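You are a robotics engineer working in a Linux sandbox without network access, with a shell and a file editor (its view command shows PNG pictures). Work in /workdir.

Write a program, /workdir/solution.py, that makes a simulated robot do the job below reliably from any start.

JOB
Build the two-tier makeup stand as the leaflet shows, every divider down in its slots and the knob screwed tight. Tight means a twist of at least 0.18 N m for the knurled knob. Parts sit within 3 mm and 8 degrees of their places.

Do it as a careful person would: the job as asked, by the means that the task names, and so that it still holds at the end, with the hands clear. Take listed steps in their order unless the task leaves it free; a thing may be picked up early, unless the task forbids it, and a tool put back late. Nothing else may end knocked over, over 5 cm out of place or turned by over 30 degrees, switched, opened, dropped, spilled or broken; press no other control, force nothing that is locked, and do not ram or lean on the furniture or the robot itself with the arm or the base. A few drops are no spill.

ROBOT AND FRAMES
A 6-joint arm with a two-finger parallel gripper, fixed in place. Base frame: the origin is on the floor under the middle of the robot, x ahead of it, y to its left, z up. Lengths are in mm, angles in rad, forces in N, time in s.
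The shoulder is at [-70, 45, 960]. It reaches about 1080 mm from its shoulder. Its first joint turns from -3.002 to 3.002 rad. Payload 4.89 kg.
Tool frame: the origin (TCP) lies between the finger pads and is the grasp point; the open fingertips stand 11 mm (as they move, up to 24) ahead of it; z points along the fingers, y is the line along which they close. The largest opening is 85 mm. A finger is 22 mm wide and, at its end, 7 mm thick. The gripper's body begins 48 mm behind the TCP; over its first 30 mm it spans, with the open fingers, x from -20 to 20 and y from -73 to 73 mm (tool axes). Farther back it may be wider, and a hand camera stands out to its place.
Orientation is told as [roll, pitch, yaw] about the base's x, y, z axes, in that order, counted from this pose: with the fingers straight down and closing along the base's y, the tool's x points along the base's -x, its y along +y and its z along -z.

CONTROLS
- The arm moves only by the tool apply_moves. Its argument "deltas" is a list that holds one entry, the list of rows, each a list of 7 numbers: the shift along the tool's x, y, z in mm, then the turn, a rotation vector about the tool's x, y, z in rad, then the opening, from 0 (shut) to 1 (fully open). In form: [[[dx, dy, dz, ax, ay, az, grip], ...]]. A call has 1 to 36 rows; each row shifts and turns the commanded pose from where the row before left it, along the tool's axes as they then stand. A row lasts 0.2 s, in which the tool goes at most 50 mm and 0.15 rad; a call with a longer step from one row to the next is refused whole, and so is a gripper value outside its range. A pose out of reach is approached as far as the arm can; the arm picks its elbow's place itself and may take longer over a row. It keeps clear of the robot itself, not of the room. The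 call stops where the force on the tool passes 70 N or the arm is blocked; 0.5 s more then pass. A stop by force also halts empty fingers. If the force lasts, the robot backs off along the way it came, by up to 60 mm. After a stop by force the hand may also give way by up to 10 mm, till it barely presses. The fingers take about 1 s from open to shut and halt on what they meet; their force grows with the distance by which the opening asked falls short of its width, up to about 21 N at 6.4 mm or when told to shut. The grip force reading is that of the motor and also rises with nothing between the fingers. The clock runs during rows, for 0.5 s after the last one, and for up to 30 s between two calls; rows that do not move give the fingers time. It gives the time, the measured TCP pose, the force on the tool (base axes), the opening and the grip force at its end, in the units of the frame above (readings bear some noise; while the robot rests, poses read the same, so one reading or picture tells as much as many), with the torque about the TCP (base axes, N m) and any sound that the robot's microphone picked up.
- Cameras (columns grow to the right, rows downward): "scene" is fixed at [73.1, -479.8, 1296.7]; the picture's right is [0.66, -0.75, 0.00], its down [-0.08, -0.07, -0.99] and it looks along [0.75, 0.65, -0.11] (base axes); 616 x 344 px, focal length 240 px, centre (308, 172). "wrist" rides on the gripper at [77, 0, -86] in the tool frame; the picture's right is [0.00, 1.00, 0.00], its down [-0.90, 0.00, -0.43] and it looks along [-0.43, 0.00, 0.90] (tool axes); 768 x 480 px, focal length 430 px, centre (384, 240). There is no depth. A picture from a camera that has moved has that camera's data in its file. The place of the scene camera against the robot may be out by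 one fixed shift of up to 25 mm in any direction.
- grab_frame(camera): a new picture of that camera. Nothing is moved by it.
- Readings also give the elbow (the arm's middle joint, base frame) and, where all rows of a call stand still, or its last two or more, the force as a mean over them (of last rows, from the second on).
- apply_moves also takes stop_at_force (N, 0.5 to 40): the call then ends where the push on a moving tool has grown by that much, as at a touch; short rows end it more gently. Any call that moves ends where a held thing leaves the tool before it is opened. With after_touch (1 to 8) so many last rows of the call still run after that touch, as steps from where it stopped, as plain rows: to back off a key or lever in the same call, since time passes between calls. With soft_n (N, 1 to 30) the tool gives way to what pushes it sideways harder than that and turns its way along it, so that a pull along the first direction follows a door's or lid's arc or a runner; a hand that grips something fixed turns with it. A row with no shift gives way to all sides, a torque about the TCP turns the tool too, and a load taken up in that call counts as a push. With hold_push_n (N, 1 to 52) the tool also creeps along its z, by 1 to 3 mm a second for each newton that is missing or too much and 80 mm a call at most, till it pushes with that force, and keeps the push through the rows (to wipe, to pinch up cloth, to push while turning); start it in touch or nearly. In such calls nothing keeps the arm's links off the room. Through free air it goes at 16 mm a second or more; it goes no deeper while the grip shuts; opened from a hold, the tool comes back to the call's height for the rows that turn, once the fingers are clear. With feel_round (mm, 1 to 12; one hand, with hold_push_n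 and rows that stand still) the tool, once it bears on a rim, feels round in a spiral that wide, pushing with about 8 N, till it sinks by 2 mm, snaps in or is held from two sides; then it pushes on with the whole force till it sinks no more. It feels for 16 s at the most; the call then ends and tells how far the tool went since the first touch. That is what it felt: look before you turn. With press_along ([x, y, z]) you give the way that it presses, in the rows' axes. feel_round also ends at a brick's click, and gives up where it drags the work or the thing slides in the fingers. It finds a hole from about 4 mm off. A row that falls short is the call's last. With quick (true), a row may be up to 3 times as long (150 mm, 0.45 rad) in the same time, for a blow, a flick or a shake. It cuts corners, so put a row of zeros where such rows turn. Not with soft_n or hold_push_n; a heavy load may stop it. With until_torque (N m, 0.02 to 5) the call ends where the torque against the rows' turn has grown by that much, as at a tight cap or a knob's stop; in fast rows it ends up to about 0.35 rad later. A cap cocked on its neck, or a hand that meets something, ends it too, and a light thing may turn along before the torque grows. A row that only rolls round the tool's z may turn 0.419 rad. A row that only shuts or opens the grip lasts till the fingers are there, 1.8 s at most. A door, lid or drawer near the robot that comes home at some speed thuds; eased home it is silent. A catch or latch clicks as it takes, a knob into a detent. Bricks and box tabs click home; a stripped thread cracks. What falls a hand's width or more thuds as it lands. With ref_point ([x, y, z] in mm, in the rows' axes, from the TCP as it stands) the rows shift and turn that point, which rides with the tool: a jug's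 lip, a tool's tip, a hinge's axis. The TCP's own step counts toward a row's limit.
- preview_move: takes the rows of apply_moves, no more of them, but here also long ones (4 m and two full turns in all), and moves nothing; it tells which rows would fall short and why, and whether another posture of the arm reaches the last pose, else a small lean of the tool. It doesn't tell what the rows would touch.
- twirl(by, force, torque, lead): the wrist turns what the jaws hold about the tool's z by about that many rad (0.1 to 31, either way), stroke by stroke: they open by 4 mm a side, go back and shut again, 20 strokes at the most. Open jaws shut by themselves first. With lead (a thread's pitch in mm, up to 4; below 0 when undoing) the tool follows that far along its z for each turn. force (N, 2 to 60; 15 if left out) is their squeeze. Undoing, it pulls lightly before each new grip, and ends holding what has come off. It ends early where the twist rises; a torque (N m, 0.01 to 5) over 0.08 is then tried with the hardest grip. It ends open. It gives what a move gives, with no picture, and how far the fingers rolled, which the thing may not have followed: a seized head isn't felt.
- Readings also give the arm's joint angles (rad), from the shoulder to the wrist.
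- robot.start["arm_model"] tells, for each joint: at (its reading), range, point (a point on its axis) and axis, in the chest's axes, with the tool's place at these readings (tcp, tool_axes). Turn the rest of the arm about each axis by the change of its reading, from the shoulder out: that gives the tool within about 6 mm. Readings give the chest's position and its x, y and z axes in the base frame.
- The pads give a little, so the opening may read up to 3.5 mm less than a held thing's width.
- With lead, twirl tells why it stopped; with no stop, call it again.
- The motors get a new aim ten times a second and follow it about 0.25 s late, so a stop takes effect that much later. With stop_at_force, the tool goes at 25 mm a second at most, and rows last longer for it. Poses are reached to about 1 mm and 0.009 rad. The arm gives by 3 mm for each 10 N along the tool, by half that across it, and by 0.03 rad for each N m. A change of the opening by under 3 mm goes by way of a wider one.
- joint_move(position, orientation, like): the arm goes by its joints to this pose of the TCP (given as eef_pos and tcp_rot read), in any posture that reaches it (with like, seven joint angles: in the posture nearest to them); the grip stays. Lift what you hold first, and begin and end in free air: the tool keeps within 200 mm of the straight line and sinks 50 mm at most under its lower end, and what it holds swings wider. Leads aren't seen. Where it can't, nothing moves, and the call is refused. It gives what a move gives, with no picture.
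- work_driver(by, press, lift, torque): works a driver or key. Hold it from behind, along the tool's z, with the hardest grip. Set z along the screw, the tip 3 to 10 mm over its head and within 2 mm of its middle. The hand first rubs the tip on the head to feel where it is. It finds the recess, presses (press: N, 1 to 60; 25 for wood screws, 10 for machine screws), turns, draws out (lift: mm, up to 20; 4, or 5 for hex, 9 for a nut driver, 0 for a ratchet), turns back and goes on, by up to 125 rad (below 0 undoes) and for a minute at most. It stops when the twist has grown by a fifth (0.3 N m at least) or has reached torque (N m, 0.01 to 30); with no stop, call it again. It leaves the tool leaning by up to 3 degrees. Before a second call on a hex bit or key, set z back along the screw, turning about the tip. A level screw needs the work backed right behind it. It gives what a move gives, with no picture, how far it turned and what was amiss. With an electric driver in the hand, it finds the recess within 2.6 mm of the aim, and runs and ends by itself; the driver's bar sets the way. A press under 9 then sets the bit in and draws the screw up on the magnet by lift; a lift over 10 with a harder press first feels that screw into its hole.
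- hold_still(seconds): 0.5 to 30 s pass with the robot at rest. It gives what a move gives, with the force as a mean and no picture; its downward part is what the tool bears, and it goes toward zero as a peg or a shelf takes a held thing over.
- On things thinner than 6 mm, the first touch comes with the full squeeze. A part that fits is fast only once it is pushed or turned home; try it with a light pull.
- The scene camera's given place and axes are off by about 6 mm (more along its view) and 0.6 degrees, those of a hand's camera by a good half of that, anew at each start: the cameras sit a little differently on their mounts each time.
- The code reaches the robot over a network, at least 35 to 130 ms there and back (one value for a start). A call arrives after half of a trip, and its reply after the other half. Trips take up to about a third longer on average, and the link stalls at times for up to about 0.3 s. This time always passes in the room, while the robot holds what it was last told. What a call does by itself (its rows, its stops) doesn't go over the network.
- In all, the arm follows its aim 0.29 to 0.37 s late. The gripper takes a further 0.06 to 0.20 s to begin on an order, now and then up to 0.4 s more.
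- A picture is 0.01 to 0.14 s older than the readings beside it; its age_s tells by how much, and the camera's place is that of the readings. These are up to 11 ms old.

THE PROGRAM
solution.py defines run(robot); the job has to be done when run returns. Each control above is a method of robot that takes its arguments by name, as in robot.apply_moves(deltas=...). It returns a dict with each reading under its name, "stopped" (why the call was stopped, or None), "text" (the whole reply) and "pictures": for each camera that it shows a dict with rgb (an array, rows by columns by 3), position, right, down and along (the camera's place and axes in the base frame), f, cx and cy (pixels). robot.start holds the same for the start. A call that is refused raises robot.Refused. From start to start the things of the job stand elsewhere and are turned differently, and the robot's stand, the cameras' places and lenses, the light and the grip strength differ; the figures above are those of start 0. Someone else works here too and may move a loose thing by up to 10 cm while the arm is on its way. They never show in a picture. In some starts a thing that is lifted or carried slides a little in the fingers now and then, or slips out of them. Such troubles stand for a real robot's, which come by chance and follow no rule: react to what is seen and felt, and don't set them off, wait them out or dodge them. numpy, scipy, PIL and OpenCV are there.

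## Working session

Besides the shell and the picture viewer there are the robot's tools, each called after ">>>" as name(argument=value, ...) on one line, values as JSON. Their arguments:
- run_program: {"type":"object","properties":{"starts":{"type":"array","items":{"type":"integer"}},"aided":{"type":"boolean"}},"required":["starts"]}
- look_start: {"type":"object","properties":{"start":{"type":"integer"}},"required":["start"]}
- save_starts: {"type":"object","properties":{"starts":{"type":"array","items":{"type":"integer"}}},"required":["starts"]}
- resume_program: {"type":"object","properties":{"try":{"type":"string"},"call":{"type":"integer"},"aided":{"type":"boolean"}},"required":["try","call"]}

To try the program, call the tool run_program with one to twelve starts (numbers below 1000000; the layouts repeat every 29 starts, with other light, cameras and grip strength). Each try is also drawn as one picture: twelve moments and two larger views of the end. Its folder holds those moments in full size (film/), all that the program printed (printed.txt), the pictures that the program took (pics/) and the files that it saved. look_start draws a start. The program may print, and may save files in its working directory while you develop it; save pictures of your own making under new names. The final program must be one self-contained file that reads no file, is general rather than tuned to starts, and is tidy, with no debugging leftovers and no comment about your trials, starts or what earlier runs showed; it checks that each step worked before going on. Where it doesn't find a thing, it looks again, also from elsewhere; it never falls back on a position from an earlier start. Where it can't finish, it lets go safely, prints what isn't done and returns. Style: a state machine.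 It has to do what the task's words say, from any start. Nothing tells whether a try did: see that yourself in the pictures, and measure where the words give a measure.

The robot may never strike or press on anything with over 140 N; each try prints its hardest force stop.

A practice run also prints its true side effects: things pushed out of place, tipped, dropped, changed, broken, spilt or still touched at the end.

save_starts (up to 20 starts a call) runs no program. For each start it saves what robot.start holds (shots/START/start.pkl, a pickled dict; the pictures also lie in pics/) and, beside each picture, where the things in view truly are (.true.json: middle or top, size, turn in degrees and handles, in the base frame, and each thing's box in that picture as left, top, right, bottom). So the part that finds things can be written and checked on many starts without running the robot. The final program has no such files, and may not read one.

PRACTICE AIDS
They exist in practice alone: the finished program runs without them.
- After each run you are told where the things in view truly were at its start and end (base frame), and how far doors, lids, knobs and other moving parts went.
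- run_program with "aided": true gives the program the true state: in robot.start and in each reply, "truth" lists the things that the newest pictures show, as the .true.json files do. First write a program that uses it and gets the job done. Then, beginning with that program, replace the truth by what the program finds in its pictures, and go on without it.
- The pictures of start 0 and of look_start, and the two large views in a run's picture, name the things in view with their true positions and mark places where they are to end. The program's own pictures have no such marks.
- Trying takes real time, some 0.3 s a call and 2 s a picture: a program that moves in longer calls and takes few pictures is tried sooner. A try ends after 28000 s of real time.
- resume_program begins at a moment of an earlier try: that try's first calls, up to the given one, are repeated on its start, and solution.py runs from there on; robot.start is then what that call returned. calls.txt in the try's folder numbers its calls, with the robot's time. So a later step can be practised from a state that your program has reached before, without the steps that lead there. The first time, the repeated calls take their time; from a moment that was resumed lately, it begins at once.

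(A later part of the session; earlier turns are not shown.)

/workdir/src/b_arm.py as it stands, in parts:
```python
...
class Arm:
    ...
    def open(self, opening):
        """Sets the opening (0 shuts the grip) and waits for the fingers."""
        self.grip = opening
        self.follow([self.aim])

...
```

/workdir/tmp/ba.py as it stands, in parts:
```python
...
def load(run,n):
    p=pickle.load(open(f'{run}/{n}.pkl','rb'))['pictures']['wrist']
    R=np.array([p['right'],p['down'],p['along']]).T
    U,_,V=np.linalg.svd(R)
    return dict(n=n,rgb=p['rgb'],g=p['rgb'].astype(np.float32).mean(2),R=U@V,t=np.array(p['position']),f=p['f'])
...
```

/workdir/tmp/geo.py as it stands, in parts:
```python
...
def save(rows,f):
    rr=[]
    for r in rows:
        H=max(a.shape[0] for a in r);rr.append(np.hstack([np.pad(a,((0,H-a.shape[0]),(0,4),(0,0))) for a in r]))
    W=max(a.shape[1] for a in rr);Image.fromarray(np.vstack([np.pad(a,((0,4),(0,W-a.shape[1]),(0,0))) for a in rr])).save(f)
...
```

>>> run_program(starts=[60,63,67,70,72,78,79,80,81,82,83,85], aided=true)

```text
start 60: the program ran to its end; ended at 55 s after 32 calls; force stops 0; side effects: none; picture: runs/015_start60/film.png
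truly, at the start (base frame, mm): stand base middle [309.0, 590.0, 811.0], turned -64.0 degrees; tall hub middle [435.0, 706.0, 771.0], turned 81.0 degrees; short hub middle [427.0, 413.0, 755.0], turned -140.0 degrees; upper tier middle [570.0, 338.0, 749.0], turned 89.0 degrees; tall divider middle [192.0, 918.0, 776.0], turned 53.0 degrees; tall divider middle [221.0, 896.0, 776.0], turned 53.0 degrees; tall divider middle [250.0, 874.0, 776.0], turned 53.0 degrees; tall divider middle [279.0, 853.0, 776.0], turned 53.0 degrees; short divider middle [632.0, 578.0, 766.0], turned 39.0 degrees; short divider middle [655.0, 550.0, 766.0], turned 39.0 degrees; short divider middle [678.0, 523.0, 766.0], turned 39.0 degrees; short divider middle [700.0, 495.0, 766.0], turned 39.0 degrees; top disc middle [78.0, 852.0, 744.0], turned 143.0 degrees; knurled knob middle [57.0, 639.0, 752.0], turned 119.0 degrees
truly, at the end (base frame, mm): stand base middle [309.0, 590.0, 811.0], turned -64.0 degrees; tall hub middle [435.0, 706.0, 771.0], turned 81.0 degrees; short hub middle [427.0, 413.0, 755.0], turned -140.0 degrees; upper tier middle [570.0, 338.0, 749.0], turned 89.0 degrees; tall divider middle [192.0, 918.0, 776.0], turned 53.0 degrees; tall divider middle [221.0, 896.0, 776.0], turned 53.0 degrees; tall divider middle [250.0, 874.0, 776.0], turned 53.0 degrees; tall divider middle [279.0, 853.0, 776.0], turned 53.0 degrees; short divider middle [632.0, 578.0, 766.0], turned 39.0 degrees; short divider middle [655.0, 550.0, 766.0], turned 39.0 degrees; short divider middle [678.0, 523.0, 766.0], turned 39.0 degrees; short divider middle [700.0, 495.0, 766.0], turned 39.0 degrees; top disc middle [78.0, 852.0, 744.0], turned 143.0 degrees; knurled knob middle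 [57.0, 639.0, 752.0], turned 119.0 degrees; divider holder middle [235.0, 885.0, 749.0], turned -37.0 degrees

start 63: the program ran to its end; ended at 55 s after 32 calls; force stops 0; side effects: none; picture: runs/015_start63/film.png
truly, at the start (base frame, mm): stand base middle [590.0, 566.0, 811.0], turned -46.0 degrees; tall hub middle [548.0, 823.0, 771.0], turned 13.0 degrees; short hub middle [575.0, 373.0, 755.0], turned 165.0 degrees; upper tier middle [768.0, 271.0, 749.0], turned -47.0 degrees; tall divider middle [378.0, 809.0, 776.0], turned 52.0 degrees; tall divider middle [406.0, 787.0, 776.0], turned 52.0 degrees; tall divider middle [435.0, 764.0, 776.0], turned 52.0 degrees; tall divider middle [463.0, 742.0, 776.0], turned 52.0 degrees; short divider middle [729.0, 501.0, 766.0], turned 55.0 degrees; short divider middle [758.0, 481.0, 766.0], turned 55.0 degrees; short divider middle [788.0, 460.0, 766.0], turned 55.0 degrees; short divider middle [817.0, 440.0, 766.0], turned 55.0 degrees; top disc middle [209.0, 733.0, 744.0], turned -148.0 degrees; knurled knob middle [475.0, 486.0, 752.0], turned 118.0 degrees
truly, at the end (base frame, mm): stand base middle [590.0, 566.0, 811.0], turned -46.0 degrees; short hub middle [575.0, 373.0, 755.0], turned 165.0 degrees; upper tier middle [768.0, 271.0, 749.0], turned -47.0 degrees; tall divider middle [406.0, 787.0, 776.0], turned 52.0 degrees; tall divider middle [435.0, 764.0, 776.0], turned 52.0 degrees; tall divider middle [463.0, 742.0, 776.0], turned 52.0 degrees; short divider middle [729.0, 501.0, 766.0], turned 55.0 degrees; short divider middle [758.0, 481.0, 766.0], turned 55.0 degrees; short divider middle [788.0, 460.0, 766.0], turned 55.0 degrees; short divider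 middle [817.0, 440.0, 766.0], turned 55.0 degrees; top disc middle [209.0, 733.0, 744.0], turned -148.0 degrees; divider holder middle [420.0, 776.0, 749.0], turned -38.0 degrees

start 67: the program ran to its end; ended at 53 s after 32 calls; force stops 0; side effects: none; picture: runs/015_start67/film.png
truly, at the start (base frame, mm): stand base middle [648.0, 616.0, 811.0], turned 78.0 degrees; tall hub middle [470.0, 540.0, 771.0], turned -76.0 degrees; short hub middle [747.0, 338.0, 755.0], turned -49.0 degrees; upper tier middle [821.0, 198.0, 749.0], turned 88.0 degrees; tall divider middle [380.0, 822.0, 776.0], turned 31.0 degrees; tall divider middle [399.0, 791.0, 776.0], turned 31.0 degrees; tall divider middle [418.0, 760.0, 776.0], turned 31.0 degrees; tall divider middle [436.0, 729.0, 776.0], turned 31.0 degrees; short divider middle [790.0, 449.0, 766.0], turned 59.0 degrees; short divider middle [821.0, 431.0, 766.0], turned 59.0 degrees; short divider middle [852.0, 413.0, 766.0], turned 59.0 degrees; short divider middle [883.0, 395.0, 766.0], turned 59.0 degrees; top disc middle [270.0, 732.0, 744.0], turned -74.0 degrees; knurled knob middle [491.0, 899.0, 752.0], turned 134.0 degrees
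truly, at the end (base frame, mm): tall hub middle [470.0, 540.0, 771.0], turned -76.0 degrees; upper tier middle [821.0, 198.0, 749.0], turned 88.0 degrees; tall divider middle [380.0, 822.0, 776.0], turned 31.0 degrees; tall divider middle [399.0, 791.0, 776.0], turned 31.0 degrees; tall divider middle [418.0, 760.0, 776.0], turned 31.0 degrees; tall divider middle [436.0, 729.0, 776.0], turned 31.0 degrees; short divider middle [790.0, 449.0, 766.0], turned 59.0 degrees; short divider middle [821.0, 431.0, 766.0], turned 59.0 degrees; short divider middle [852.0, 413.0, 766.0], turned 59.0 degrees; short divider middle [883.0, 395.0, 766.0], turned 59.0 degrees; top disc middle [270.0, 732.0, 744.0], turned -74.0 degrees; knurled knob middle [491.0, 899.0, 752.0], turned 134.0 degrees; divider holder middle [408.0, 776.0, 749.0], turned -59.0 degrees

start 70: the program ran to its end; ended at 56 s after 32 calls; force stops 0; side effects: none; picture: runs/015_start70/film.png
truly, at the start (base frame, mm): stand base middle [728.0, -150.0, 811.0], turned 47.0 degrees; tall hub middle [734.0, 198.0, 771.0], turned -125.0 degrees; short hub middle [527.0, -187.0, 755.0], turned 167.0 degrees; upper tier middle [637.0, -481.0, 749.0], turned 132.0 degrees; tall divider middle [654.0, 173.0, 776.0], turned -34.0 degrees; tall divider middle [634.0, 144.0, 776.0], turned -34.0 degrees; tall divider middle [614.0, 114.0, 776.0], turned -34.0 degrees; tall divider middle [594.0, 84.0, 776.0], turned -34.0 degrees; short divider middle [808.0, -374.0, 766.0], turned 1.0 degrees; short divider middle [808.0, -410.0, 766.0], turned 1.0 degrees; short divider middle [809.0, -446.0, 766.0], turned 1.0 degrees; short divider middle [810.0, -482.0, 766.0], turned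 1.0 degrees; top disc middle [854.0, 129.0, 744.0], turned 112.0 degrees; knurled knob middle [501.0, 85.0, 752.0], turned -74.0 degrees; divider holder middle [624.0, 129.0, 749.0], turned -124.0 degrees
truly, at the end (base frame, mm): stand base middle [728.0, -150.0, 811.0], turned 47.0 degrees; tall hub middle [734.0, 198.0, 771.0], turned -125.0 degrees; short hub middle [527.0, -187.0, 755.0], turned 167.0 degrees; upper tier middle [637.0, -481.0, 749.0], turned 132.0 degrees; tall divider middle [654.0, 173.0, 776.0], turned -34.0 degrees; tall divider middle [634.0, 144.0, 776.0], turned -34.0 degrees; tall divider middle [614.0, 114.0, 776.0], turned -34.0 degrees; tall divider middle [594.0, 84.0, 776.0], turned -34.0 degrees; short divider middle [808.0, -374.0, 766.0], turned 1.0 degrees; short divider middle [808.0, -410.0, 766.0], turned 1.0 degrees; short divider middle [809.0, -446.0, 766.0], turned 1.0 degrees; short divider middle [810.0, -482.0, 766.0], turned 1.0 degrees; top disc middle [854.0, 129.0, 744.0], turned 112.0 degrees; knurled knob middle [501.0, 85.0, 752.0], turned -74.0 degrees; divider holder middle [624.0, 129.0, 749.0], turned -124.0 degrees

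start 72: the program ran to its end; ended at 54 s after 32 calls; force stops 0; side effects: none; picture: runs/015_start72/film.png
truly, at the start (base frame, mm): stand base middle [507.0, 667.0, 811.0], turned -61.0 degrees; tall hub middle [139.0, 900.0, 771.0], turned 132.0 degrees; short hub middle [273.0, 676.0, 755.0], turned -175.0 degrees; upper tier middle [581.0, 421.0, 749.0], turned -37.0 degrees; tall divider middle [338.0, 928.0, 776.0], turned 11.0 degrees; tall divider middle [345.0, 892.0, 776.0], turned 11.0 degrees; tall divider middle [352.0, 857.0, 776.0], turned 11.0 degrees; tall divider middle [359.0, 822.0, 776.0], turned 11.0 degrees; short divider middle [695.0, 588.0, 766.0], turned 80.0 degrees; short divider middle [731.0, 582.0, 766.0], turned 80.0 degrees; short divider middle [766.0, 576.0, 766.0], turned 80.0 degrees; short divider middle [802.0, 569.0, 766.0], turned 80.0 degrees; top disc middle [147.0, 750.0, 744.0], turned 49.0 degrees; knurled knob middle [26.0, 801.0, 752.0], turned 140.0 degrees
truly, at the end (base frame, mm): stand base middle [507.0, 667.0, 811.0], turned -61.0 degrees; tall hub middle [139.0, 900.0, 771.0], turned 132.0 degrees; upper tier middle [581.0, 421.0, 749.0], turned -37.0 degrees; tall divider middle [338.0, 928.0, 776.0], turned 11.0 degrees; tall divider middle [345.0, 892.0, 776.0], turned 11.0 degrees; tall divider middle [352.0, 857.0, 776.0], turned 11.0 degrees; tall divider middle [359.0, 822.0, 776.0], turned 11.0 degrees; short divider middle [695.0, 588.0, 766.0], turned 80.0 degrees; short divider middle [731.0, 582.0, 766.0], turned 80.0 degrees; short divider middle [766.0, 576.0, 766.0], turned 80.0 degrees; short divider middle [802.0, 569.0, 766.0], turned 80.0 degrees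; top disc middle [147.0, 750.0, 744.0], turned 49.0 degrees; knurled knob middle [26.0, 801.0, 752.0], turned 140.0 degrees; divider holder middle [348.0, 875.0, 749.0], turned -79.0 degrees

start 78: the program ran to its end; ended at 54 s after 32 calls; force stops 0; side effects: none; picture: runs/015_start78/film.png
truly, at the start (base frame, mm): stand base middle [663.0, 630.0, 811.0], turned 136.0 degrees; tall hub middle [310.0, 936.0, 771.0], turned -106.0 degrees; short hub middle [453.0, 646.0, 755.0], turned -51.0 degrees; upper tier middle [778.0, 336.0, 749.0], turned -133.0 degrees; tall divider middle [538.0, 783.0, 776.0], turned 83.0 degrees; short divider middle [783.0, 532.0, 766.0], turned 36.0 degrees; short divider middle [804.0, 502.0, 766.0], turned 36.0 degrees; short divider middle [825.0, 473.0, 766.0], turned 36.0 degrees; short divider middle [846.0, 444.0, 766.0], turned 36.0 degrees; top disc middle [568.0, 878.0, 744.0], turned 105.0 degrees; knurled knob middle [416.0, 685.0, 752.0], turned 135.0 degrees; divider holder middle [814.0, 488.0, 749.0], turned -54.0 degrees; divider holder middle [484.0, 790.0, 749.0], turned -7.0 degrees
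truly, at the end (base frame, mm): stand base middle [663.0, 630.0, 811.0], turned 136.0 degrees; tall hub middle [310.0, 936.0, 771.0], turned -106.0 degrees; short hub middle [453.0, 646.0, 755.0], turned -51.0 degrees; upper tier middle [778.0, 336.0, 749.0], turned -133.0 degrees; tall divider middle [431.0, 797.0, 776.0], turned 83.0 degrees; tall divider middle [467.0, 792.0, 776.0], turned 83.0 degrees; tall divider middle [502.0, 787.0, 776.0], turned 83.0 degrees; short divider middle [783.0, 532.0, 766.0], turned 36.0 degrees; short divider middle [804.0, 502.0, 766.0], turned 36.0 degrees; short divider middle [825.0, 473.0, 766.0], turned 36.0 degrees; short divider middle [846.0, 444.0, 766.0], turned 36.0 degrees; top disc middle [568.0, 878.0, 744.0], turned 105.0 degrees; knurled knob middle [416.0, 685.0, 752.0], turned 135.0 degrees; divider holder middle [484.0, 790.0, 749.0], turned -7.0 degrees

start 79: the program ran to its end; ended at 54 s after 32 calls; force stops 0; side effects: none; picture: runs/015_start79/film.png
truly, at the start (base frame, mm): stand base middle [549.0, 490.0, 811.0], turned 131.0 degrees; tall hub middle [395.0, 579.0, 771.0], turned -149.0 degrees; short hub middle [706.0, 379.0, 755.0], turned -120.0 degrees; upper tier middle [799.0, 240.0, 749.0], turned -129.0 degrees; tall divider middle [420.0, 850.0, 776.0], turned 53.0 degrees; tall divider middle [449.0, 828.0, 776.0], turned 53.0 degrees; tall divider middle [477.0, 807.0, 776.0], turned 53.0 degrees; tall divider middle [506.0, 785.0, 776.0], turned 53.0 degrees; short divider middle [814.0, 475.0, 766.0], turned 37.0 degrees; short divider middle [857.0, 418.0, 766.0], turned 37.0 degrees; short divider middle [879.0, 389.0, 766.0], turned 37.0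 degrees; top disc middle [294.0, 619.0, 744.0], turned -162.0 degrees
truly, at the end (base frame, mm): stand base middle [549.0, 490.0, 811.0], turned 131.0 degrees; tall hub middle [395.0, 579.0, 771.0], turned -149.0 degrees; short hub middle [706.0, 379.0, 755.0], turned -120.0 degrees; upper tier middle [799.0, 240.0, 749.0], turned -129.0 degrees; tall divider middle [420.0, 850.0, 776.0], turned 53.0 degrees; tall divider middle [449.0, 828.0, 776.0], turned 53.0 degrees; tall divider middle [477.0, 807.0, 776.0], turned 53.0 degrees; tall divider middle [506.0, 785.0, 776.0], turned 53.0 degrees; short divider middle [814.0, 475.0, 766.0], turned 37.0 degrees; short divider middle [857.0, 418.0, 766.0], turned 37.0 degrees; short divider middle [879.0, 389.0, 766.0], turned 37.0 degrees; top disc middle [294.0, 619.0, 744.0], turned -162.0 degrees; knurled knob middle [522.0, 671.0, 752.0], turned 57.0 degrees; divider holder middle [463.0, 817.0, 749.0], turned -37.0 degrees

start 80: the program ran to its end; ended at 53 s after 32 calls; force stops 0; side effects: none; picture: runs/015_start80/film.png
truly, at the start (base frame, mm): stand base middle [428.0, 673.0, 811.0], turned 68.0 degrees; tall hub middle [123.0, 657.0, 771.0], turned 50.0 degrees; short hub middle [304.0, 449.0, 755.0], turned -143.0 degrees; upper tier middle [696.0, 329.0, 749.0], turned 135.0 degrees; tall divider middle [130.0, 804.0, 776.0], turned 37.0 degrees; tall divider middle [151.0, 776.0, 776.0], turned 37.0 degrees; tall divider middle [173.0, 747.0, 776.0], turned 37.0 degrees; tall divider middle [194.0, 718.0, 776.0], turned 37.0 degrees; short divider middle [578.0, 565.0, 766.0], turned 72.0 degrees; short divider middle [612.0, 554.0, 766.0], turned 72.0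 degrees; short divider middle [646.0, 543.0, 766.0], turned 72.0 degrees; short divider middle [680.0, 531.0, 766.0], turned 72.0 degrees; top disc middle [51.0, 856.0, 744.0], turned 158.0 degrees; knurled knob middle [123.0, 930.0, 752.0], turned -96.0 degrees; divider holder middle [629.0, 548.0, 749.0], turned -18.0 degrees
truly, at the end (base frame, mm): stand base middle [428.0, 673.0, 811.0], turned 68.0 degrees; tall hub middle [123.0, 657.0, 771.0], turned 50.0 degrees; short hub middle [304.0, 449.0, 755.0], turned -143.0 degrees; upper tier middle [696.0, 329.0, 749.0], turned 135.0 degrees; tall divider middle [130.0, 804.0, 776.0], turned 37.0 degrees; tall divider middle [151.0, 776.0, 776.0], turned 37.0 degrees; tall divider middle [173.0, 747.0, 776.0], turned 37.0 degrees; tall divider middle [194.0, 718.0, 776.0], turned 37.0 degrees; short divider middle [578.0, 565.0, 766.0], turned 72.0 degrees; short divider middle [612.0, 554.0, 766.0], turned 72.0 degrees; short divider middle [646.0, 543.0, 766.0], turned 72.0 degrees; short divider middle [680.0, 531.0, 766.0], turned 72.0 degrees; top disc middle [51.0, 856.0, 744.0], turned 158.0 degrees; knurled knob middle [123.0, 930.0, 752.0], turned -96.0 degrees; divider holder middle [162.0, 761.0, 749.0], turned -53.0 degrees

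start 81: the program ran to its end; ended at 55 s after 32 calls; force stops 0; side effects: none; picture: runs/015_start81/film.png
truly, at the start (base frame, mm): stand base middle [513.0, 607.0, 811.0], turned -128.0 degrees; tall hub middle [259.0, 755.0, 771.0], turned 24.0 degrees; short hub middle [304.0, 609.0, 755.0], turned -48.0 degrees; upper tier middle [722.0, 287.0, 749.0], turned -126.0 degrees; tall divider middle [334.0, 956.0, 776.0], turned 22.0 degrees; tall divider middle [348.0, 923.0, 776.0], turned 22.0 degrees; tall divider middle [362.0, 890.0, 776.0], turned 22.0 degrees; tall divider middle [376.0, 856.0, 776.0], turned 22.0 degrees; top disc middle [408.0, 739.0, 744.0], turned -157.0 degrees; knurled knob middle [168.0, 841.0, 752.0], turned 133.0 degrees
truly, at the end (base frame, mm): stand base middle [513.0, 607.0, 811.0], turned -128.0 degrees; tall hub middle [259.0, 755.0, 771.0], turned 24.0 degrees; short hub middle [304.0, 609.0, 755.0], turned -48.0 degrees; upper tier middle [722.0, 287.0, 749.0], turned -126.0 degrees; tall divider middle [334.0, 956.0, 776.0], turned 22.0 degrees; tall divider middle [348.0, 923.0, 776.0], turned 22.0 degrees; tall divider middle [362.0, 890.0, 776.0], turned 22.0 degrees; tall divider middle [376.0, 856.0, 776.0], turned 22.0 degrees; top disc middle [408.0, 739.0, 744.0], turned -157.0 degrees; knurled knob middle [168.0, 841.0, 752.0], turned 133.0 degrees; divider holder middle [355.0, 906.0, 749.0], turned -68.0 degrees

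start 82: the program ran to its end; ended at 59 s after 32 calls; force stops 0; side effects: none; picture: runs/015_start82/film.png
truly, at the start (base frame, mm): stand base middle [587.0, 490.0, 811.0], turned -132.0 degrees; tall hub middle [541.0, 721.0, 771.0], turned 169.0 degrees; short hub middle [550.0, 321.0, 755.0], turned 28.0 degrees; upper tier middle [760.0, 158.0, 749.0], turned -62.0 degrees; tall divider middle [281.0, 747.0, 776.0], turned 44.0 degrees; tall divider middle [306.0, 721.0, 776.0], turned 44.0 degrees; tall divider middle [330.0, 695.0, 776.0], turned 44.0 degrees; tall divider middle [355.0, 669.0, 776.0], turned 44.0 degrees; short divider middle [791.0, 446.0, 766.0], turned 5.0 degrees; short divider middle [794.0, 411.0, 766.0], turned 5.0 degrees; short divider middle [798.0, 375.0, 766.0], turned 5.0 degrees; short divider middle [801.0, 339.0, 766.0], turned 5.0 degrees; top disc middle [366.0, 916.0, 744.0], turned 160.0 degrees; knurled knob middle [382.0, 529.0, 752.0], turned 116.0 degrees; divider holder middle [796.0, 393.0, 749.0], turned -85.0 degrees
truly, at the end (base frame, mm): stand base middle [519.0, 479.0, 811.0], turned -129.0 degrees; tall hub middle [541.0, 721.0, 771.0], turned 169.0 degrees; short hub middle [550.0, 321.0, 755.0], turned 28.0 degrees; upper tier middle [760.0, 158.0, 749.0], turned -62.0 degrees; tall divider middle [281.0, 747.0, 776.0], turned 44.0 degrees; tall divider middle [306.0, 721.0, 776.0], turned 44.0 degrees; tall divider middle [330.0, 695.0, 776.0], turned 44.0 degrees; tall divider middle [355.0, 669.0, 776.0], turned 44.0 degrees; short divider middle [791.0, 446.0, 766.0], turned 5.0 degrees; short divider middle [794.0, 411.0, 766.0], turned 5.0 degrees; short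 divider middle [798.0, 375.0, 766.0], turned 5.0 degrees; short divider middle [801.0, 339.0, 766.0], turned 5.0 degrees; top disc middle [366.0, 916.0, 744.0], turned 160.0 degrees; knurled knob middle [382.0, 529.0, 752.0], turned 116.0 degrees; divider holder middle [318.0, 708.0, 749.0], turned -46.0 degrees

start 83: the program ran to its end; ended at 55 s after 32 calls; force stops 0; side effects: none; picture: runs/015_start83/film.png
truly, at the start (base frame, mm): stand base middle [502.0, 697.0, 811.0], turned -140.0 degrees; tall hub middle [155.0, 768.0, 771.0], turned -174.0 degrees; short hub middle [548.0, 352.0, 755.0], turned 100.0 degrees; upper tier middle [742.0, 267.0, 749.0], turned -43.0 degrees; tall divider middle [233.0, 882.0, 776.0], turned 24.0 degrees; tall divider middle [248.0, 849.0, 776.0], turned 24.0 degrees; tall divider middle [262.0, 816.0, 776.0], turned 24.0 degrees; tall divider middle [277.0, 783.0, 776.0], turned 24.0 degrees; short divider middle [628.0, 586.0, 766.0], turned 64.0 degrees; short divider middle [660.0, 570.0, 766.0], turned 64.0 degrees; short divider middle [693.0, 555.0, 766.0], turned 64.0 degrees; short divider middle [725.0, 539.0, 766.0], turned 64.0 degrees; top disc middle [374.0, 604.0, 744.0], turned 30.0 degrees; knurled knob middle [260.0, 652.0, 752.0], turned -98.0 degrees
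truly, at the end (base frame, mm): stand base middle [502.0, 697.0, 811.0], turned -140.0 degrees; tall hub middle [155.0, 768.0, 771.0], turned -174.0 degrees; short hub middle [548.0, 352.0, 755.0], turned 100.0 degrees; upper tier middle [742.0, 267.0, 749.0], turned -43.0 degrees; tall divider middle [233.0, 882.0, 776.0], turned 24.0 degrees; tall divider middle [248.0, 849.0, 776.0], turned 24.0 degrees; tall divider middle [262.0, 816.0, 776.0], turned 24.0 degrees; tall divider middle [277.0, 783.0, 776.0], turned 24.0 degrees; short divider middle [628.0, 586.0, 766.0], turned 64.0 degrees; short divider middle [660.0, 570.0, 766.0], turned 64.0 degrees; short divider middle [693.0, 555.0, 766.0], turned 64.0 degrees; short divider middle [725.0, 539.0, 766.0], turned 64.0 degrees; top disc middle [374.0, 604.0, 744.0], turned 30.0 degrees; knurled knob middle [260.0, 652.0, 752.0], turned -98.0 degrees; divider holder middle [255.0, 832.0, 749.0], turned -66.0 degrees

start 85: the program ran to its end; ended at 56 s after 32 calls; force stops 0; side effects: none; picture: runs/015_start85/film.png
truly, at the start (base frame, mm): stand base middle [478.0, 567.0, 811.0], turned 56.0 degrees; tall hub middle [377.0, 779.0, 771.0], turned 130.0 degrees; short hub middle [647.0, 496.0, 755.0], turned 154.0 degrees; upper tier middle [622.0, 292.0, 749.0], turned 133.0 degrees; tall divider middle [254.0, 742.0, 776.0], turned 47.0 degrees; tall divider middle [281.0, 718.0, 776.0], turned 47.0 degrees; tall divider middle [307.0, 693.0, 776.0], turned 47.0 degrees; tall divider middle [333.0, 668.0, 776.0], turned 47.0 degrees; short divider middle [731.0, 464.0, 766.0], turned 33.0 degrees; short divider middle [751.0, 434.0, 766.0], turned 33.0 degrees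; short divider middle [770.0, 404.0, 766.0], turned 33.0 degrees; short divider middle [790.0, 373.0, 766.0], turned 33.0 degrees; top disc middle [280.0, 916.0, 744.0], turned -165.0 degrees; knurled knob middle [232.0, 577.0, 752.0], turned -175.0 degrees; divider holder middle [294.0, 705.0, 749.0], turned -43.0 degrees
truly, at the end (base frame, mm): stand base middle [478.0, 567.0, 811.0], turned 56.0 degrees; tall hub middle [377.0, 779.0, 771.0], turned 130.0 degrees; short hub middle [647.0, 496.0, 755.0], turned 154.0 degrees; upper tier middle [622.0, 292.0, 749.0], turned 133.0 degrees; tall divider middle [281.0, 718.0, 776.0], turned 47.0 degrees; tall divider middle [307.0, 693.0, 776.0], turned 47.0 degrees; tall divider middle [333.0, 668.0, 776.0], turned 47.0 degrees; short divider middle [731.0, 464.0, 766.0], turned 33.0 degrees; short divider middle [751.0, 434.0, 766.0], turned 33.0 degrees; short divider middle [770.0, 404.0, 766.0], turned 33.0 degrees; short divider middle [790.0, 373.0, 766.0], turned 33.0 degrees; top disc middle [280.0, 916.0, 744.0], turned -165.0 degrees; knurled knob middle [232.0, 577.0, 752.0], turned -175.0 degrees; divider holder middle [294.0, 705.0, 749.0], turned -43.0 degrees
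```

```bash
cd /workdir; ls runs | tail -12; cat runs/015_start78/log.txt; grep -h False runs/015_*/log.txt; python3 - <<'E'
import pickle,glob,numpy as np,cv2
from PIL import Image
rows=[]
for d in sorted(glob.glob('runs/015_*'))[:12:2]:
    rows.append(np.hstack([cv2.resize(pickle.load(open(f'{d}/sur{i}.pkl','rb'))['pictures']['wrist']['rgb'],None,fx=.5,fy=.5,interpolation=cv2.INTER_AREA) for i in range(4)]))
Image.fromarray(np.vstack(rows)).save('tmp/a.png')
E
```

```text
015_start60
015_start63
015_start67
015_start70
015_start72
015_start78
015_start79
015_start80
015_start81
015_start82
015_start83
015_start85
sur0 True [-0.5  0.4 -0.4] 148 -0.21 -0.204 1.223
sur1 True [-0.8  0.3  0.6] 148 -0.2 -0.201 1.225
sur2 True [-0.1 -1.   0.7] 148 -0.21 -0.204 1.229
sur3 True [-0.2 -0.2  0.1] 148 -0.2 -0.199 1.223
cal0 True [0.9 0.  0. ] 56 -0.16 -0.159 0.747
cal1 True [-0.9  0.1 -0.6] 22 -1.89 -1.888 0.466
cal2 True [0.2 0.3 0.1] 22 1.58 1.581 0.454
cal3 True [0.2 0.4 0.3] 236 -0.18 -0.183 1.559
cal4 True [-0.1  0.4 -0.3] 8 -0.14 -0.143 0.279
upper_tier True [-0.5 -0.1 -0.5] 147 -0.18 -0.176 1.222
short_divider True [-0.3 -0.3 -0.1] 39 -0.16 -0.159 0.62
short_hub True [-0.4  0.1 -0.6] 181 -0.18 -0.182 1.36
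top_disc True [0.2 0.4 0.2] 8 -0.14 -0.143 0.265
knurled_knob True [ 0.7 -0.  -0.5] 166 -0.18 -0.18 1.299
tall_divider True [ 0.   0.1 -0.7] 38 -0.16 -0.159 0.611
tall_hub True [-0.2 -0.1 -0.7] 8 -0.15 -0.152 0.286
```

View /workdir/tmp/a.png

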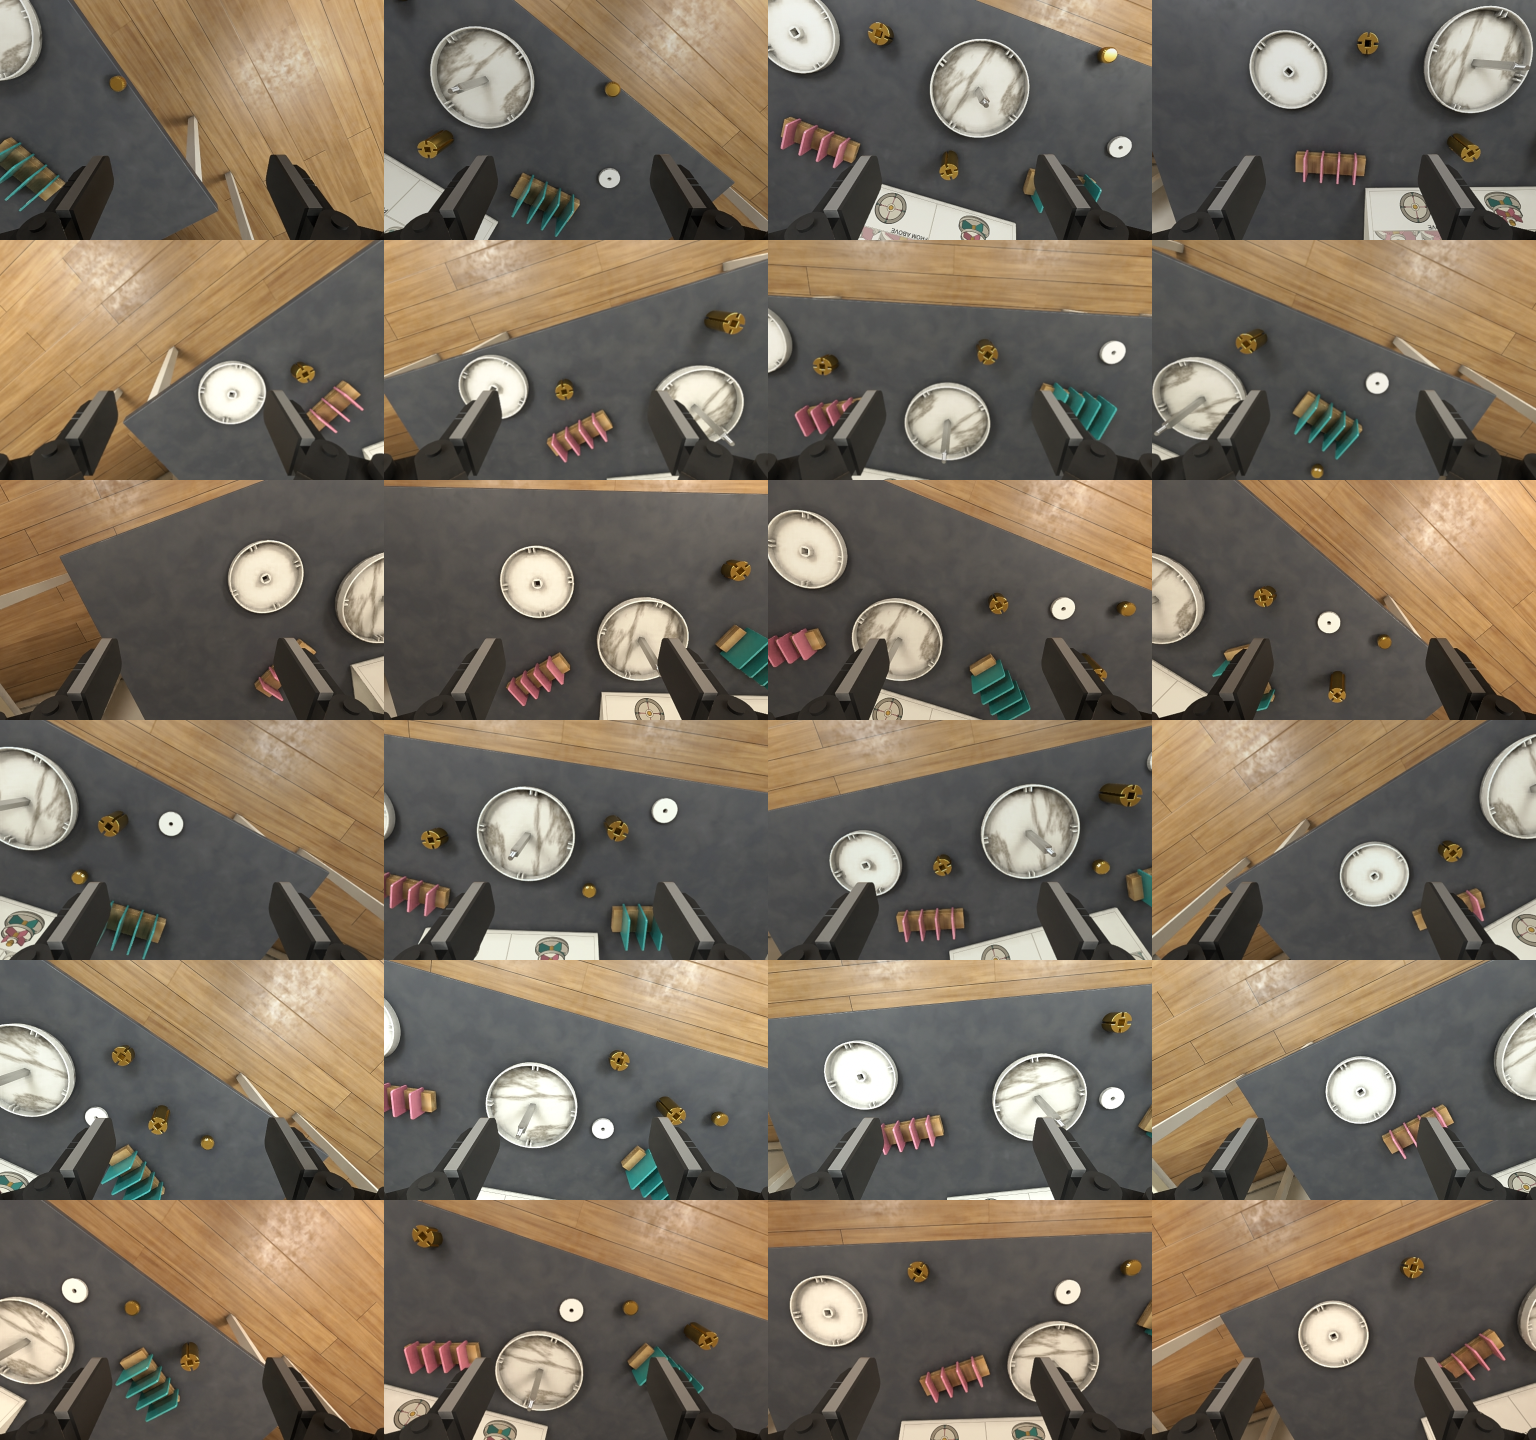

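```bash
cd /workdir && ls && ls src tmp && cat src/a_geometry.py src/b_arm.py src/t_collect.py
```

```text
pics
runs
shots
solution.py
src
start0
tmp
src:
a_geometry.py
b_arm.py
t_collect.py

tmp:
a.png
b.png
ba.py
c.png
geo.py
l0.png
l1.png
lf.py
lg.py
m2.py
mk.py
mont.py
p1.png
p2.png
p3.png
scenes0.png
scenes1.png
scenes2.png
tab.py
test1.py
wr.png
"""Builds the two-tier makeup stand of the leaflet and screws its knob tight.

The program is a state machine (class Job). It finds every part with the wrist
camera, which it first calibrates on the rim of the stand's base, and fits the
parts in the leaflet's order. Lengths are in mm, angles in rad, forces in N.
A pose is a 4 x 4 matrix in the robot's base frame.
"""
import itertools

import cv2
import numpy as np
from scipy.optimize import least_squares
from scipy.spatial.transform import Rotation

# ------------------------------------------------------------------ geometry

UP = np.array([0.0, 0.0, 1.0])
QUARTER = np.pi / 2
FINGERS_DOWN = np.diag([-1.0, 1.0, -1.0])


def frame(position=(0, 0, 0), axes=np.eye(3)):
    pose = np.eye(4)
    pose[:3, :3], pose[:3, 3] = axes, position
    return pose


def turn(vector):
    return Rotation.from_rotvec(vector).as_matrix()


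def turn_between(start, goal):
    """The rotation vector, in the axes of start, that leads to goal."""
    return Rotation.from_matrix(start[:3, :3].T @ goal[:3, :3]).as_rotvec()


def upright(position, yaw=0.0):
    return frame(position, turn(yaw * UP))


def shifted(pose, shift):
    return frame(pose[:3, 3] + shift, pose[:3, :3])


def turned(pose, vector, about):
    rotation = turn(vector)
    return frame(about + rotation @ (pose[:3, 3] - about), rotation @ pose[:3, :3])


def apply(pose, points):
    return np.asarray(points, float) @ pose[:3, :3].T + pose[:3, 3]


def inverse(pose):
    return frame(-pose[:3, :3].T @ pose[:3, 3], pose[:3, :3].T)


def direction(angle):
    return np.array([np.cos(angle), np.sin(angle), 0.0])


def wrap(angle, period=2 * np.pi):
    return (angle + period / 2) % period - period / 2


def yaw_of(pose):
    return np.arctan2(pose[1, 0], pose[0, 0])


def gap(first, second):
    """The level distance between two points."""
    return np.hypot(first[0] - second[0], first[1] - second[1])


def attitude(heading, lean=0.0, roll=0.0):
    """Tool axes: the camera faces the heading, and the fingers lean toward it."""
    return Rotation.from_euler('xyz', [roll, -lean, heading]).as_matrix() @ FINGERS_DOWN


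def heading_lean_roll(pose):
    roll, pitch, yaw = Rotation.from_matrix(pose[:3, :3] @ FINGERS_DOWN).as_euler('xyz')
    return yaw, -pitch, roll


# ----------------------------------------------------------------------- arm

FULL_OPENING = 85.0
CAMERA_PLACE = np.array([77.0, 0.0, -86.0])
CAMERA_TILT = 0.445
ARM_LENGTH, WRIST_SIDE, WRIST_LINK, HAND_LENGTH = 817.0, 134.0, 100.0, 242.0
WRIST_RANGE = 2.93
MOST_ROWS = 36


def fingertip(opening):
    """How far the fingertips stand ahead of the TCP."""
    return np.sqrt(57.5 ** 2 - (opening / 2 - 5.6) ** 2) - 33.0


class Arm:
    """Moves the tool to absolute poses by keeping track of the commanded pose."""

    def __init__(self, robot):
        self.robot = robot
        self.reading = robot.start
        self.aim = self.pose
        self.grip = FULL_OPENING
        first_joint = robot.start['arm_model']['point'][0]
        self.shoulder = np.add(robot.start['chest position'], first_joint)

    @property
    def pose(self):
        roll, pitch, yaw = self.reading['tcp_rot']
        return frame(self.reading['eef_pos'], attitude(yaw, -pitch, roll))

    @property
    def opening(self):
        return self.reading['opening']

    @property
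    def force(self):
        return np.array(self.reading.get('mean force', self.reading['ft_force']))

    def bearing(self, point):
        return np.arctan2(point[1] - self.shoulder[1], point[0] - self.shoulder[0])

    def posture(self, pose):
        """The reach that is left at a pose, and the last joint's angle there."""
        along = pose[:3, 2]
        wrist = pose[:3, 3] - HAND_LENGTH * along - self.shoulder
        radius = max(np.hypot(*wrist[:2]), WRIST_SIDE + 1)
        swing = np.arctan2(wrist[1], wrist[0]) - np.arcsin(WRIST_SIDE / radius)
        side = direction(swing + QUARTER)
        link = np.cross(along, side)
        link /= np.linalg.norm(link)
        forearm_end = wrist - WRIST_LINK * link - WRIST_SIDE * side
        twist = np.arctan2(link @ pose[:3, 1], np.cross(link, along) @ pose[:3, 1])
        return ARM_LENGTH - np.linalg.norm(forearm_end), twist

    def reaches(self, pose, margin=8.0):
        spare, twist = self.posture(pose)
        return spare > margin and abs(twist) < WRIST_RANGE

    def within_reach(self, pose):
        """The pose, drawn toward the robot as far as it has to be."""
        for _ in range(100):
            if self.posture(pose)[0] > 6:
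                break
            pose = shifted(pose, -5 * direction(self.bearing(pose[:3, 3])))
        return pose

    def follow(self, path, rest=0, guard=None, trust=0.0):
        """Runs one row to each pose of the path; tells whether it got to the end.

        guard stops the move at that rise of the force. trust is the share of the
        remaining error that is taken as an error of the tracked commanded pose.
        """
        path = [self.aim] + list(path)
        path += path[-1:] * rest
        options = {'stop_at_force': guard} if guard else {}
        for first in range(0, len(path) - 1, MOST_ROWS):
            part = path[first:first + MOST_ROWS + 1]
            rows = [[*apply(inverse(a), b[:3, 3]), *turn_between(a, b), self.grip / FULL_OPENING]
                    for a, b in zip(part, part[1:])]
            self.reading = self.robot.apply_moves(deltas=[np.array(rows).tolist()], **options)
            missed = np.linalg.norm(self.pose[:3, 3] - part[-1][:3, 3])
            if self.reading['stopped'] or missed > 12:
                self.aim = self.stopping_place(part)
                return False
        goal, pose = path[-1], self.pose
        self.aim = frame(goal[:3, 3] + trust * (pose[:3, 3] - goal[:3, 3]),
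                         goal[:3, :3] @ turn(0.6 * trust * turn_between(goal, pose)))
        return True

    def stopping_place(self, path):
        """The commanded pose after a move that ended early."""
        here = self.pose[:3, 3]
        start, way = path[0][:3, 3], path[-1][:3, 3] - path[0][:3, 3]
        on_line = start + way * ((here - start) @ way) / max(way @ way, 1e-9)
        straight = np.linalg.norm(turn_between(path[0], path[-1])) < 0.03
        if straight and np.linalg.norm(on_line - here) < 3:
            return frame(on_line, path[-1][:3, :3])
        return self.pose

    def line(self, goal, step=30.0, rows=1, **options):
        """Moves straight to the goal, by at most step in a row."""
        way, rotation = goal[:3, 3] - self.aim[:3, 3], turn_between(self.aim, goal)
        count = int(np.ceil(max(rows, np.linalg.norm(way) / step, np.linalg.norm(rotation) / 0.13)))
        shares = np.arange(1, count + 1) / count
        return self.follow([frame(self.aim[:3, 3] + s * way, self.aim[:3, :3] @ turn(s * rotation))
                            for s in shares], **options)

    def rise(self, height, step=30.0, **options):
        return self.line(shifted(self.aim, height * UP), step, **options)

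    def settle(self, goal, tolerance=0.5, across=None, point=(0, 0, 0), tries=4):
        """Corrects the pose till a point of the tool is at its place, or is so across one line."""
        for _ in range(tries):
            error = apply(self.pose, point) - apply(goal, point)
            level = np.hypot(*error[:2]) if across is None else abs(error @ across)
            if level < tolerance and np.linalg.norm(error) < 2 * tolerance + 0.4:
                return
            self.aim = shifted(self.aim, 0.7 * (error - apply(self.aim, point) + apply(goal, point)))
            self.line(goal, step=2.0, rows=2)

    def travel(self, goal, height):
        """Goes round the robot to the goal, with the TCP at least at this height on the way."""
        def polar(pose):
            position = pose[:3, 3]
            heading, lean, roll = heading_lean_roll(pose)
            bearing = self.bearing(position)
            ahead = wrap(heading - bearing + self.posture(pose)[1]) - self.posture(pose)[1]
            return np.array([bearing, gap(position, self.shoulder), position[2], ahead, lean, roll])

        def placed(bearing, radius, z, ahead, lean, roll):
            position = self.shoulder * [1, 1, 0] + radius * direction(bearing) + z * UP
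            return self.within_reach(frame(position, attitude(bearing + ahead, lean, roll)))

        stops = np.array([polar(self.aim)] * 2 + [polar(goal)] * 2)
        stops[1:3, 2] = np.maximum(stops[1:3, 2], height)
        path = []
        for a, b in zip(stops, stops[1:]):
            change = np.abs(b - a)
            length = np.linalg.norm([change[0] * max(a[1], b[1]), change[1], change[2]])
            angle = np.linalg.norm([b[0] + b[3] - a[0] - a[3], change[4], change[5]])
            count = int(np.ceil(max(length / 34, angle / 0.125) - 1e-6))
            path += [placed(*(a + (b - a) * (i + 1) / count)) for i in range(count)]
        return self.follow(path or [goal], rest=1, trust=0.2)

    def open(self, opening):
        """Sets the opening (0 shuts the grip) and waits for the fingers."""
        self.grip = opening
        self.follow([self.aim])

    def looking_at(self, target, distance, heading, lean=0.0):
        """The tool's pose at which the wrist camera has the target in its middle."""
        axes = attitude(heading, lean)
        sight = np.array([-np.sin(CAMERA_TILT), 0.0, np.cos(CAMERA_TILT)])
        return frame(target - axes @ (CAMERA_PLACE + distance * sight), axes)


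import pickle
def run(robot):
    arm=Arm(robot); T={}
    def note(tr):
        D={}
        for t in tr: D.setdefault(t['name'],[]).append(t)
        for k,v in D.items():
            if len(v)>=len(T.get(k,[])): T[k]=v
    note(robot.start['truth'])
    def snap(name,pose,h=940):
        pose=arm.within_reach(pose)
        ok=arm.travel(pose,h)
        r=robot.grab_frame(camera='wrist'); r['state']=dict(arm.reading); note(r['truth']); pickle.dump(r,open(name+'.pkl','wb'))
        print(name,ok,np.round(arm.pose[:3,3]-pose[:3,3],1),round(arm.posture(pose)[0]),round(arm.posture(arm.pose)[1],2),arm.reading['joint angles'][6],arm.reading['joint angles'][3],file=open('log.txt','a'))
    b=arm.bearing(T['stand base'][0]['centre'])+np.random.default_rng(int(robot.start['eef_pos'][0])+999).uniform(-.15,.15)
    az=b+np.radians([-30,-10,10,30])
    if abs(arm.bearing(arm.pose[:3,3])-az[0])>abs(arm.bearing(arm.pose[:3,3])-az[-1]): az=az[::-1]
    for i,a in enumerate(az):
        snap('sur%d'%i,arm.looking_at(arm.shoulder*[1,1,0]+560*direction(a)+1190*UP,0,a,-0.14))
    for i,(h,l,d) in enumerate(((0,0,250),(1.7,0,250),(-1.7,0,250),(0,0.4,290),(0,-0.4,250))):
        c=np.array(T['stand base'][0]['centre'])*[1,1,0]+790*UP
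        snap('cal%d'%i,arm.looking_at(c,d,arm.bearing(c)+h,l))
    for n in sorted(('tall hub','short hub','upper tier','top disc','knurled knob','tall divider','short divider'),key=lambda n:arm.bearing(T[n][0]['centre']) if n in T else 0):
        if n not in T: continue
        c=np.mean([t['centre'] for t in T[n]],0)
        snap(n.replace(' ','_'),arm.looking_at(c,260,arm.bearing(c)))
```

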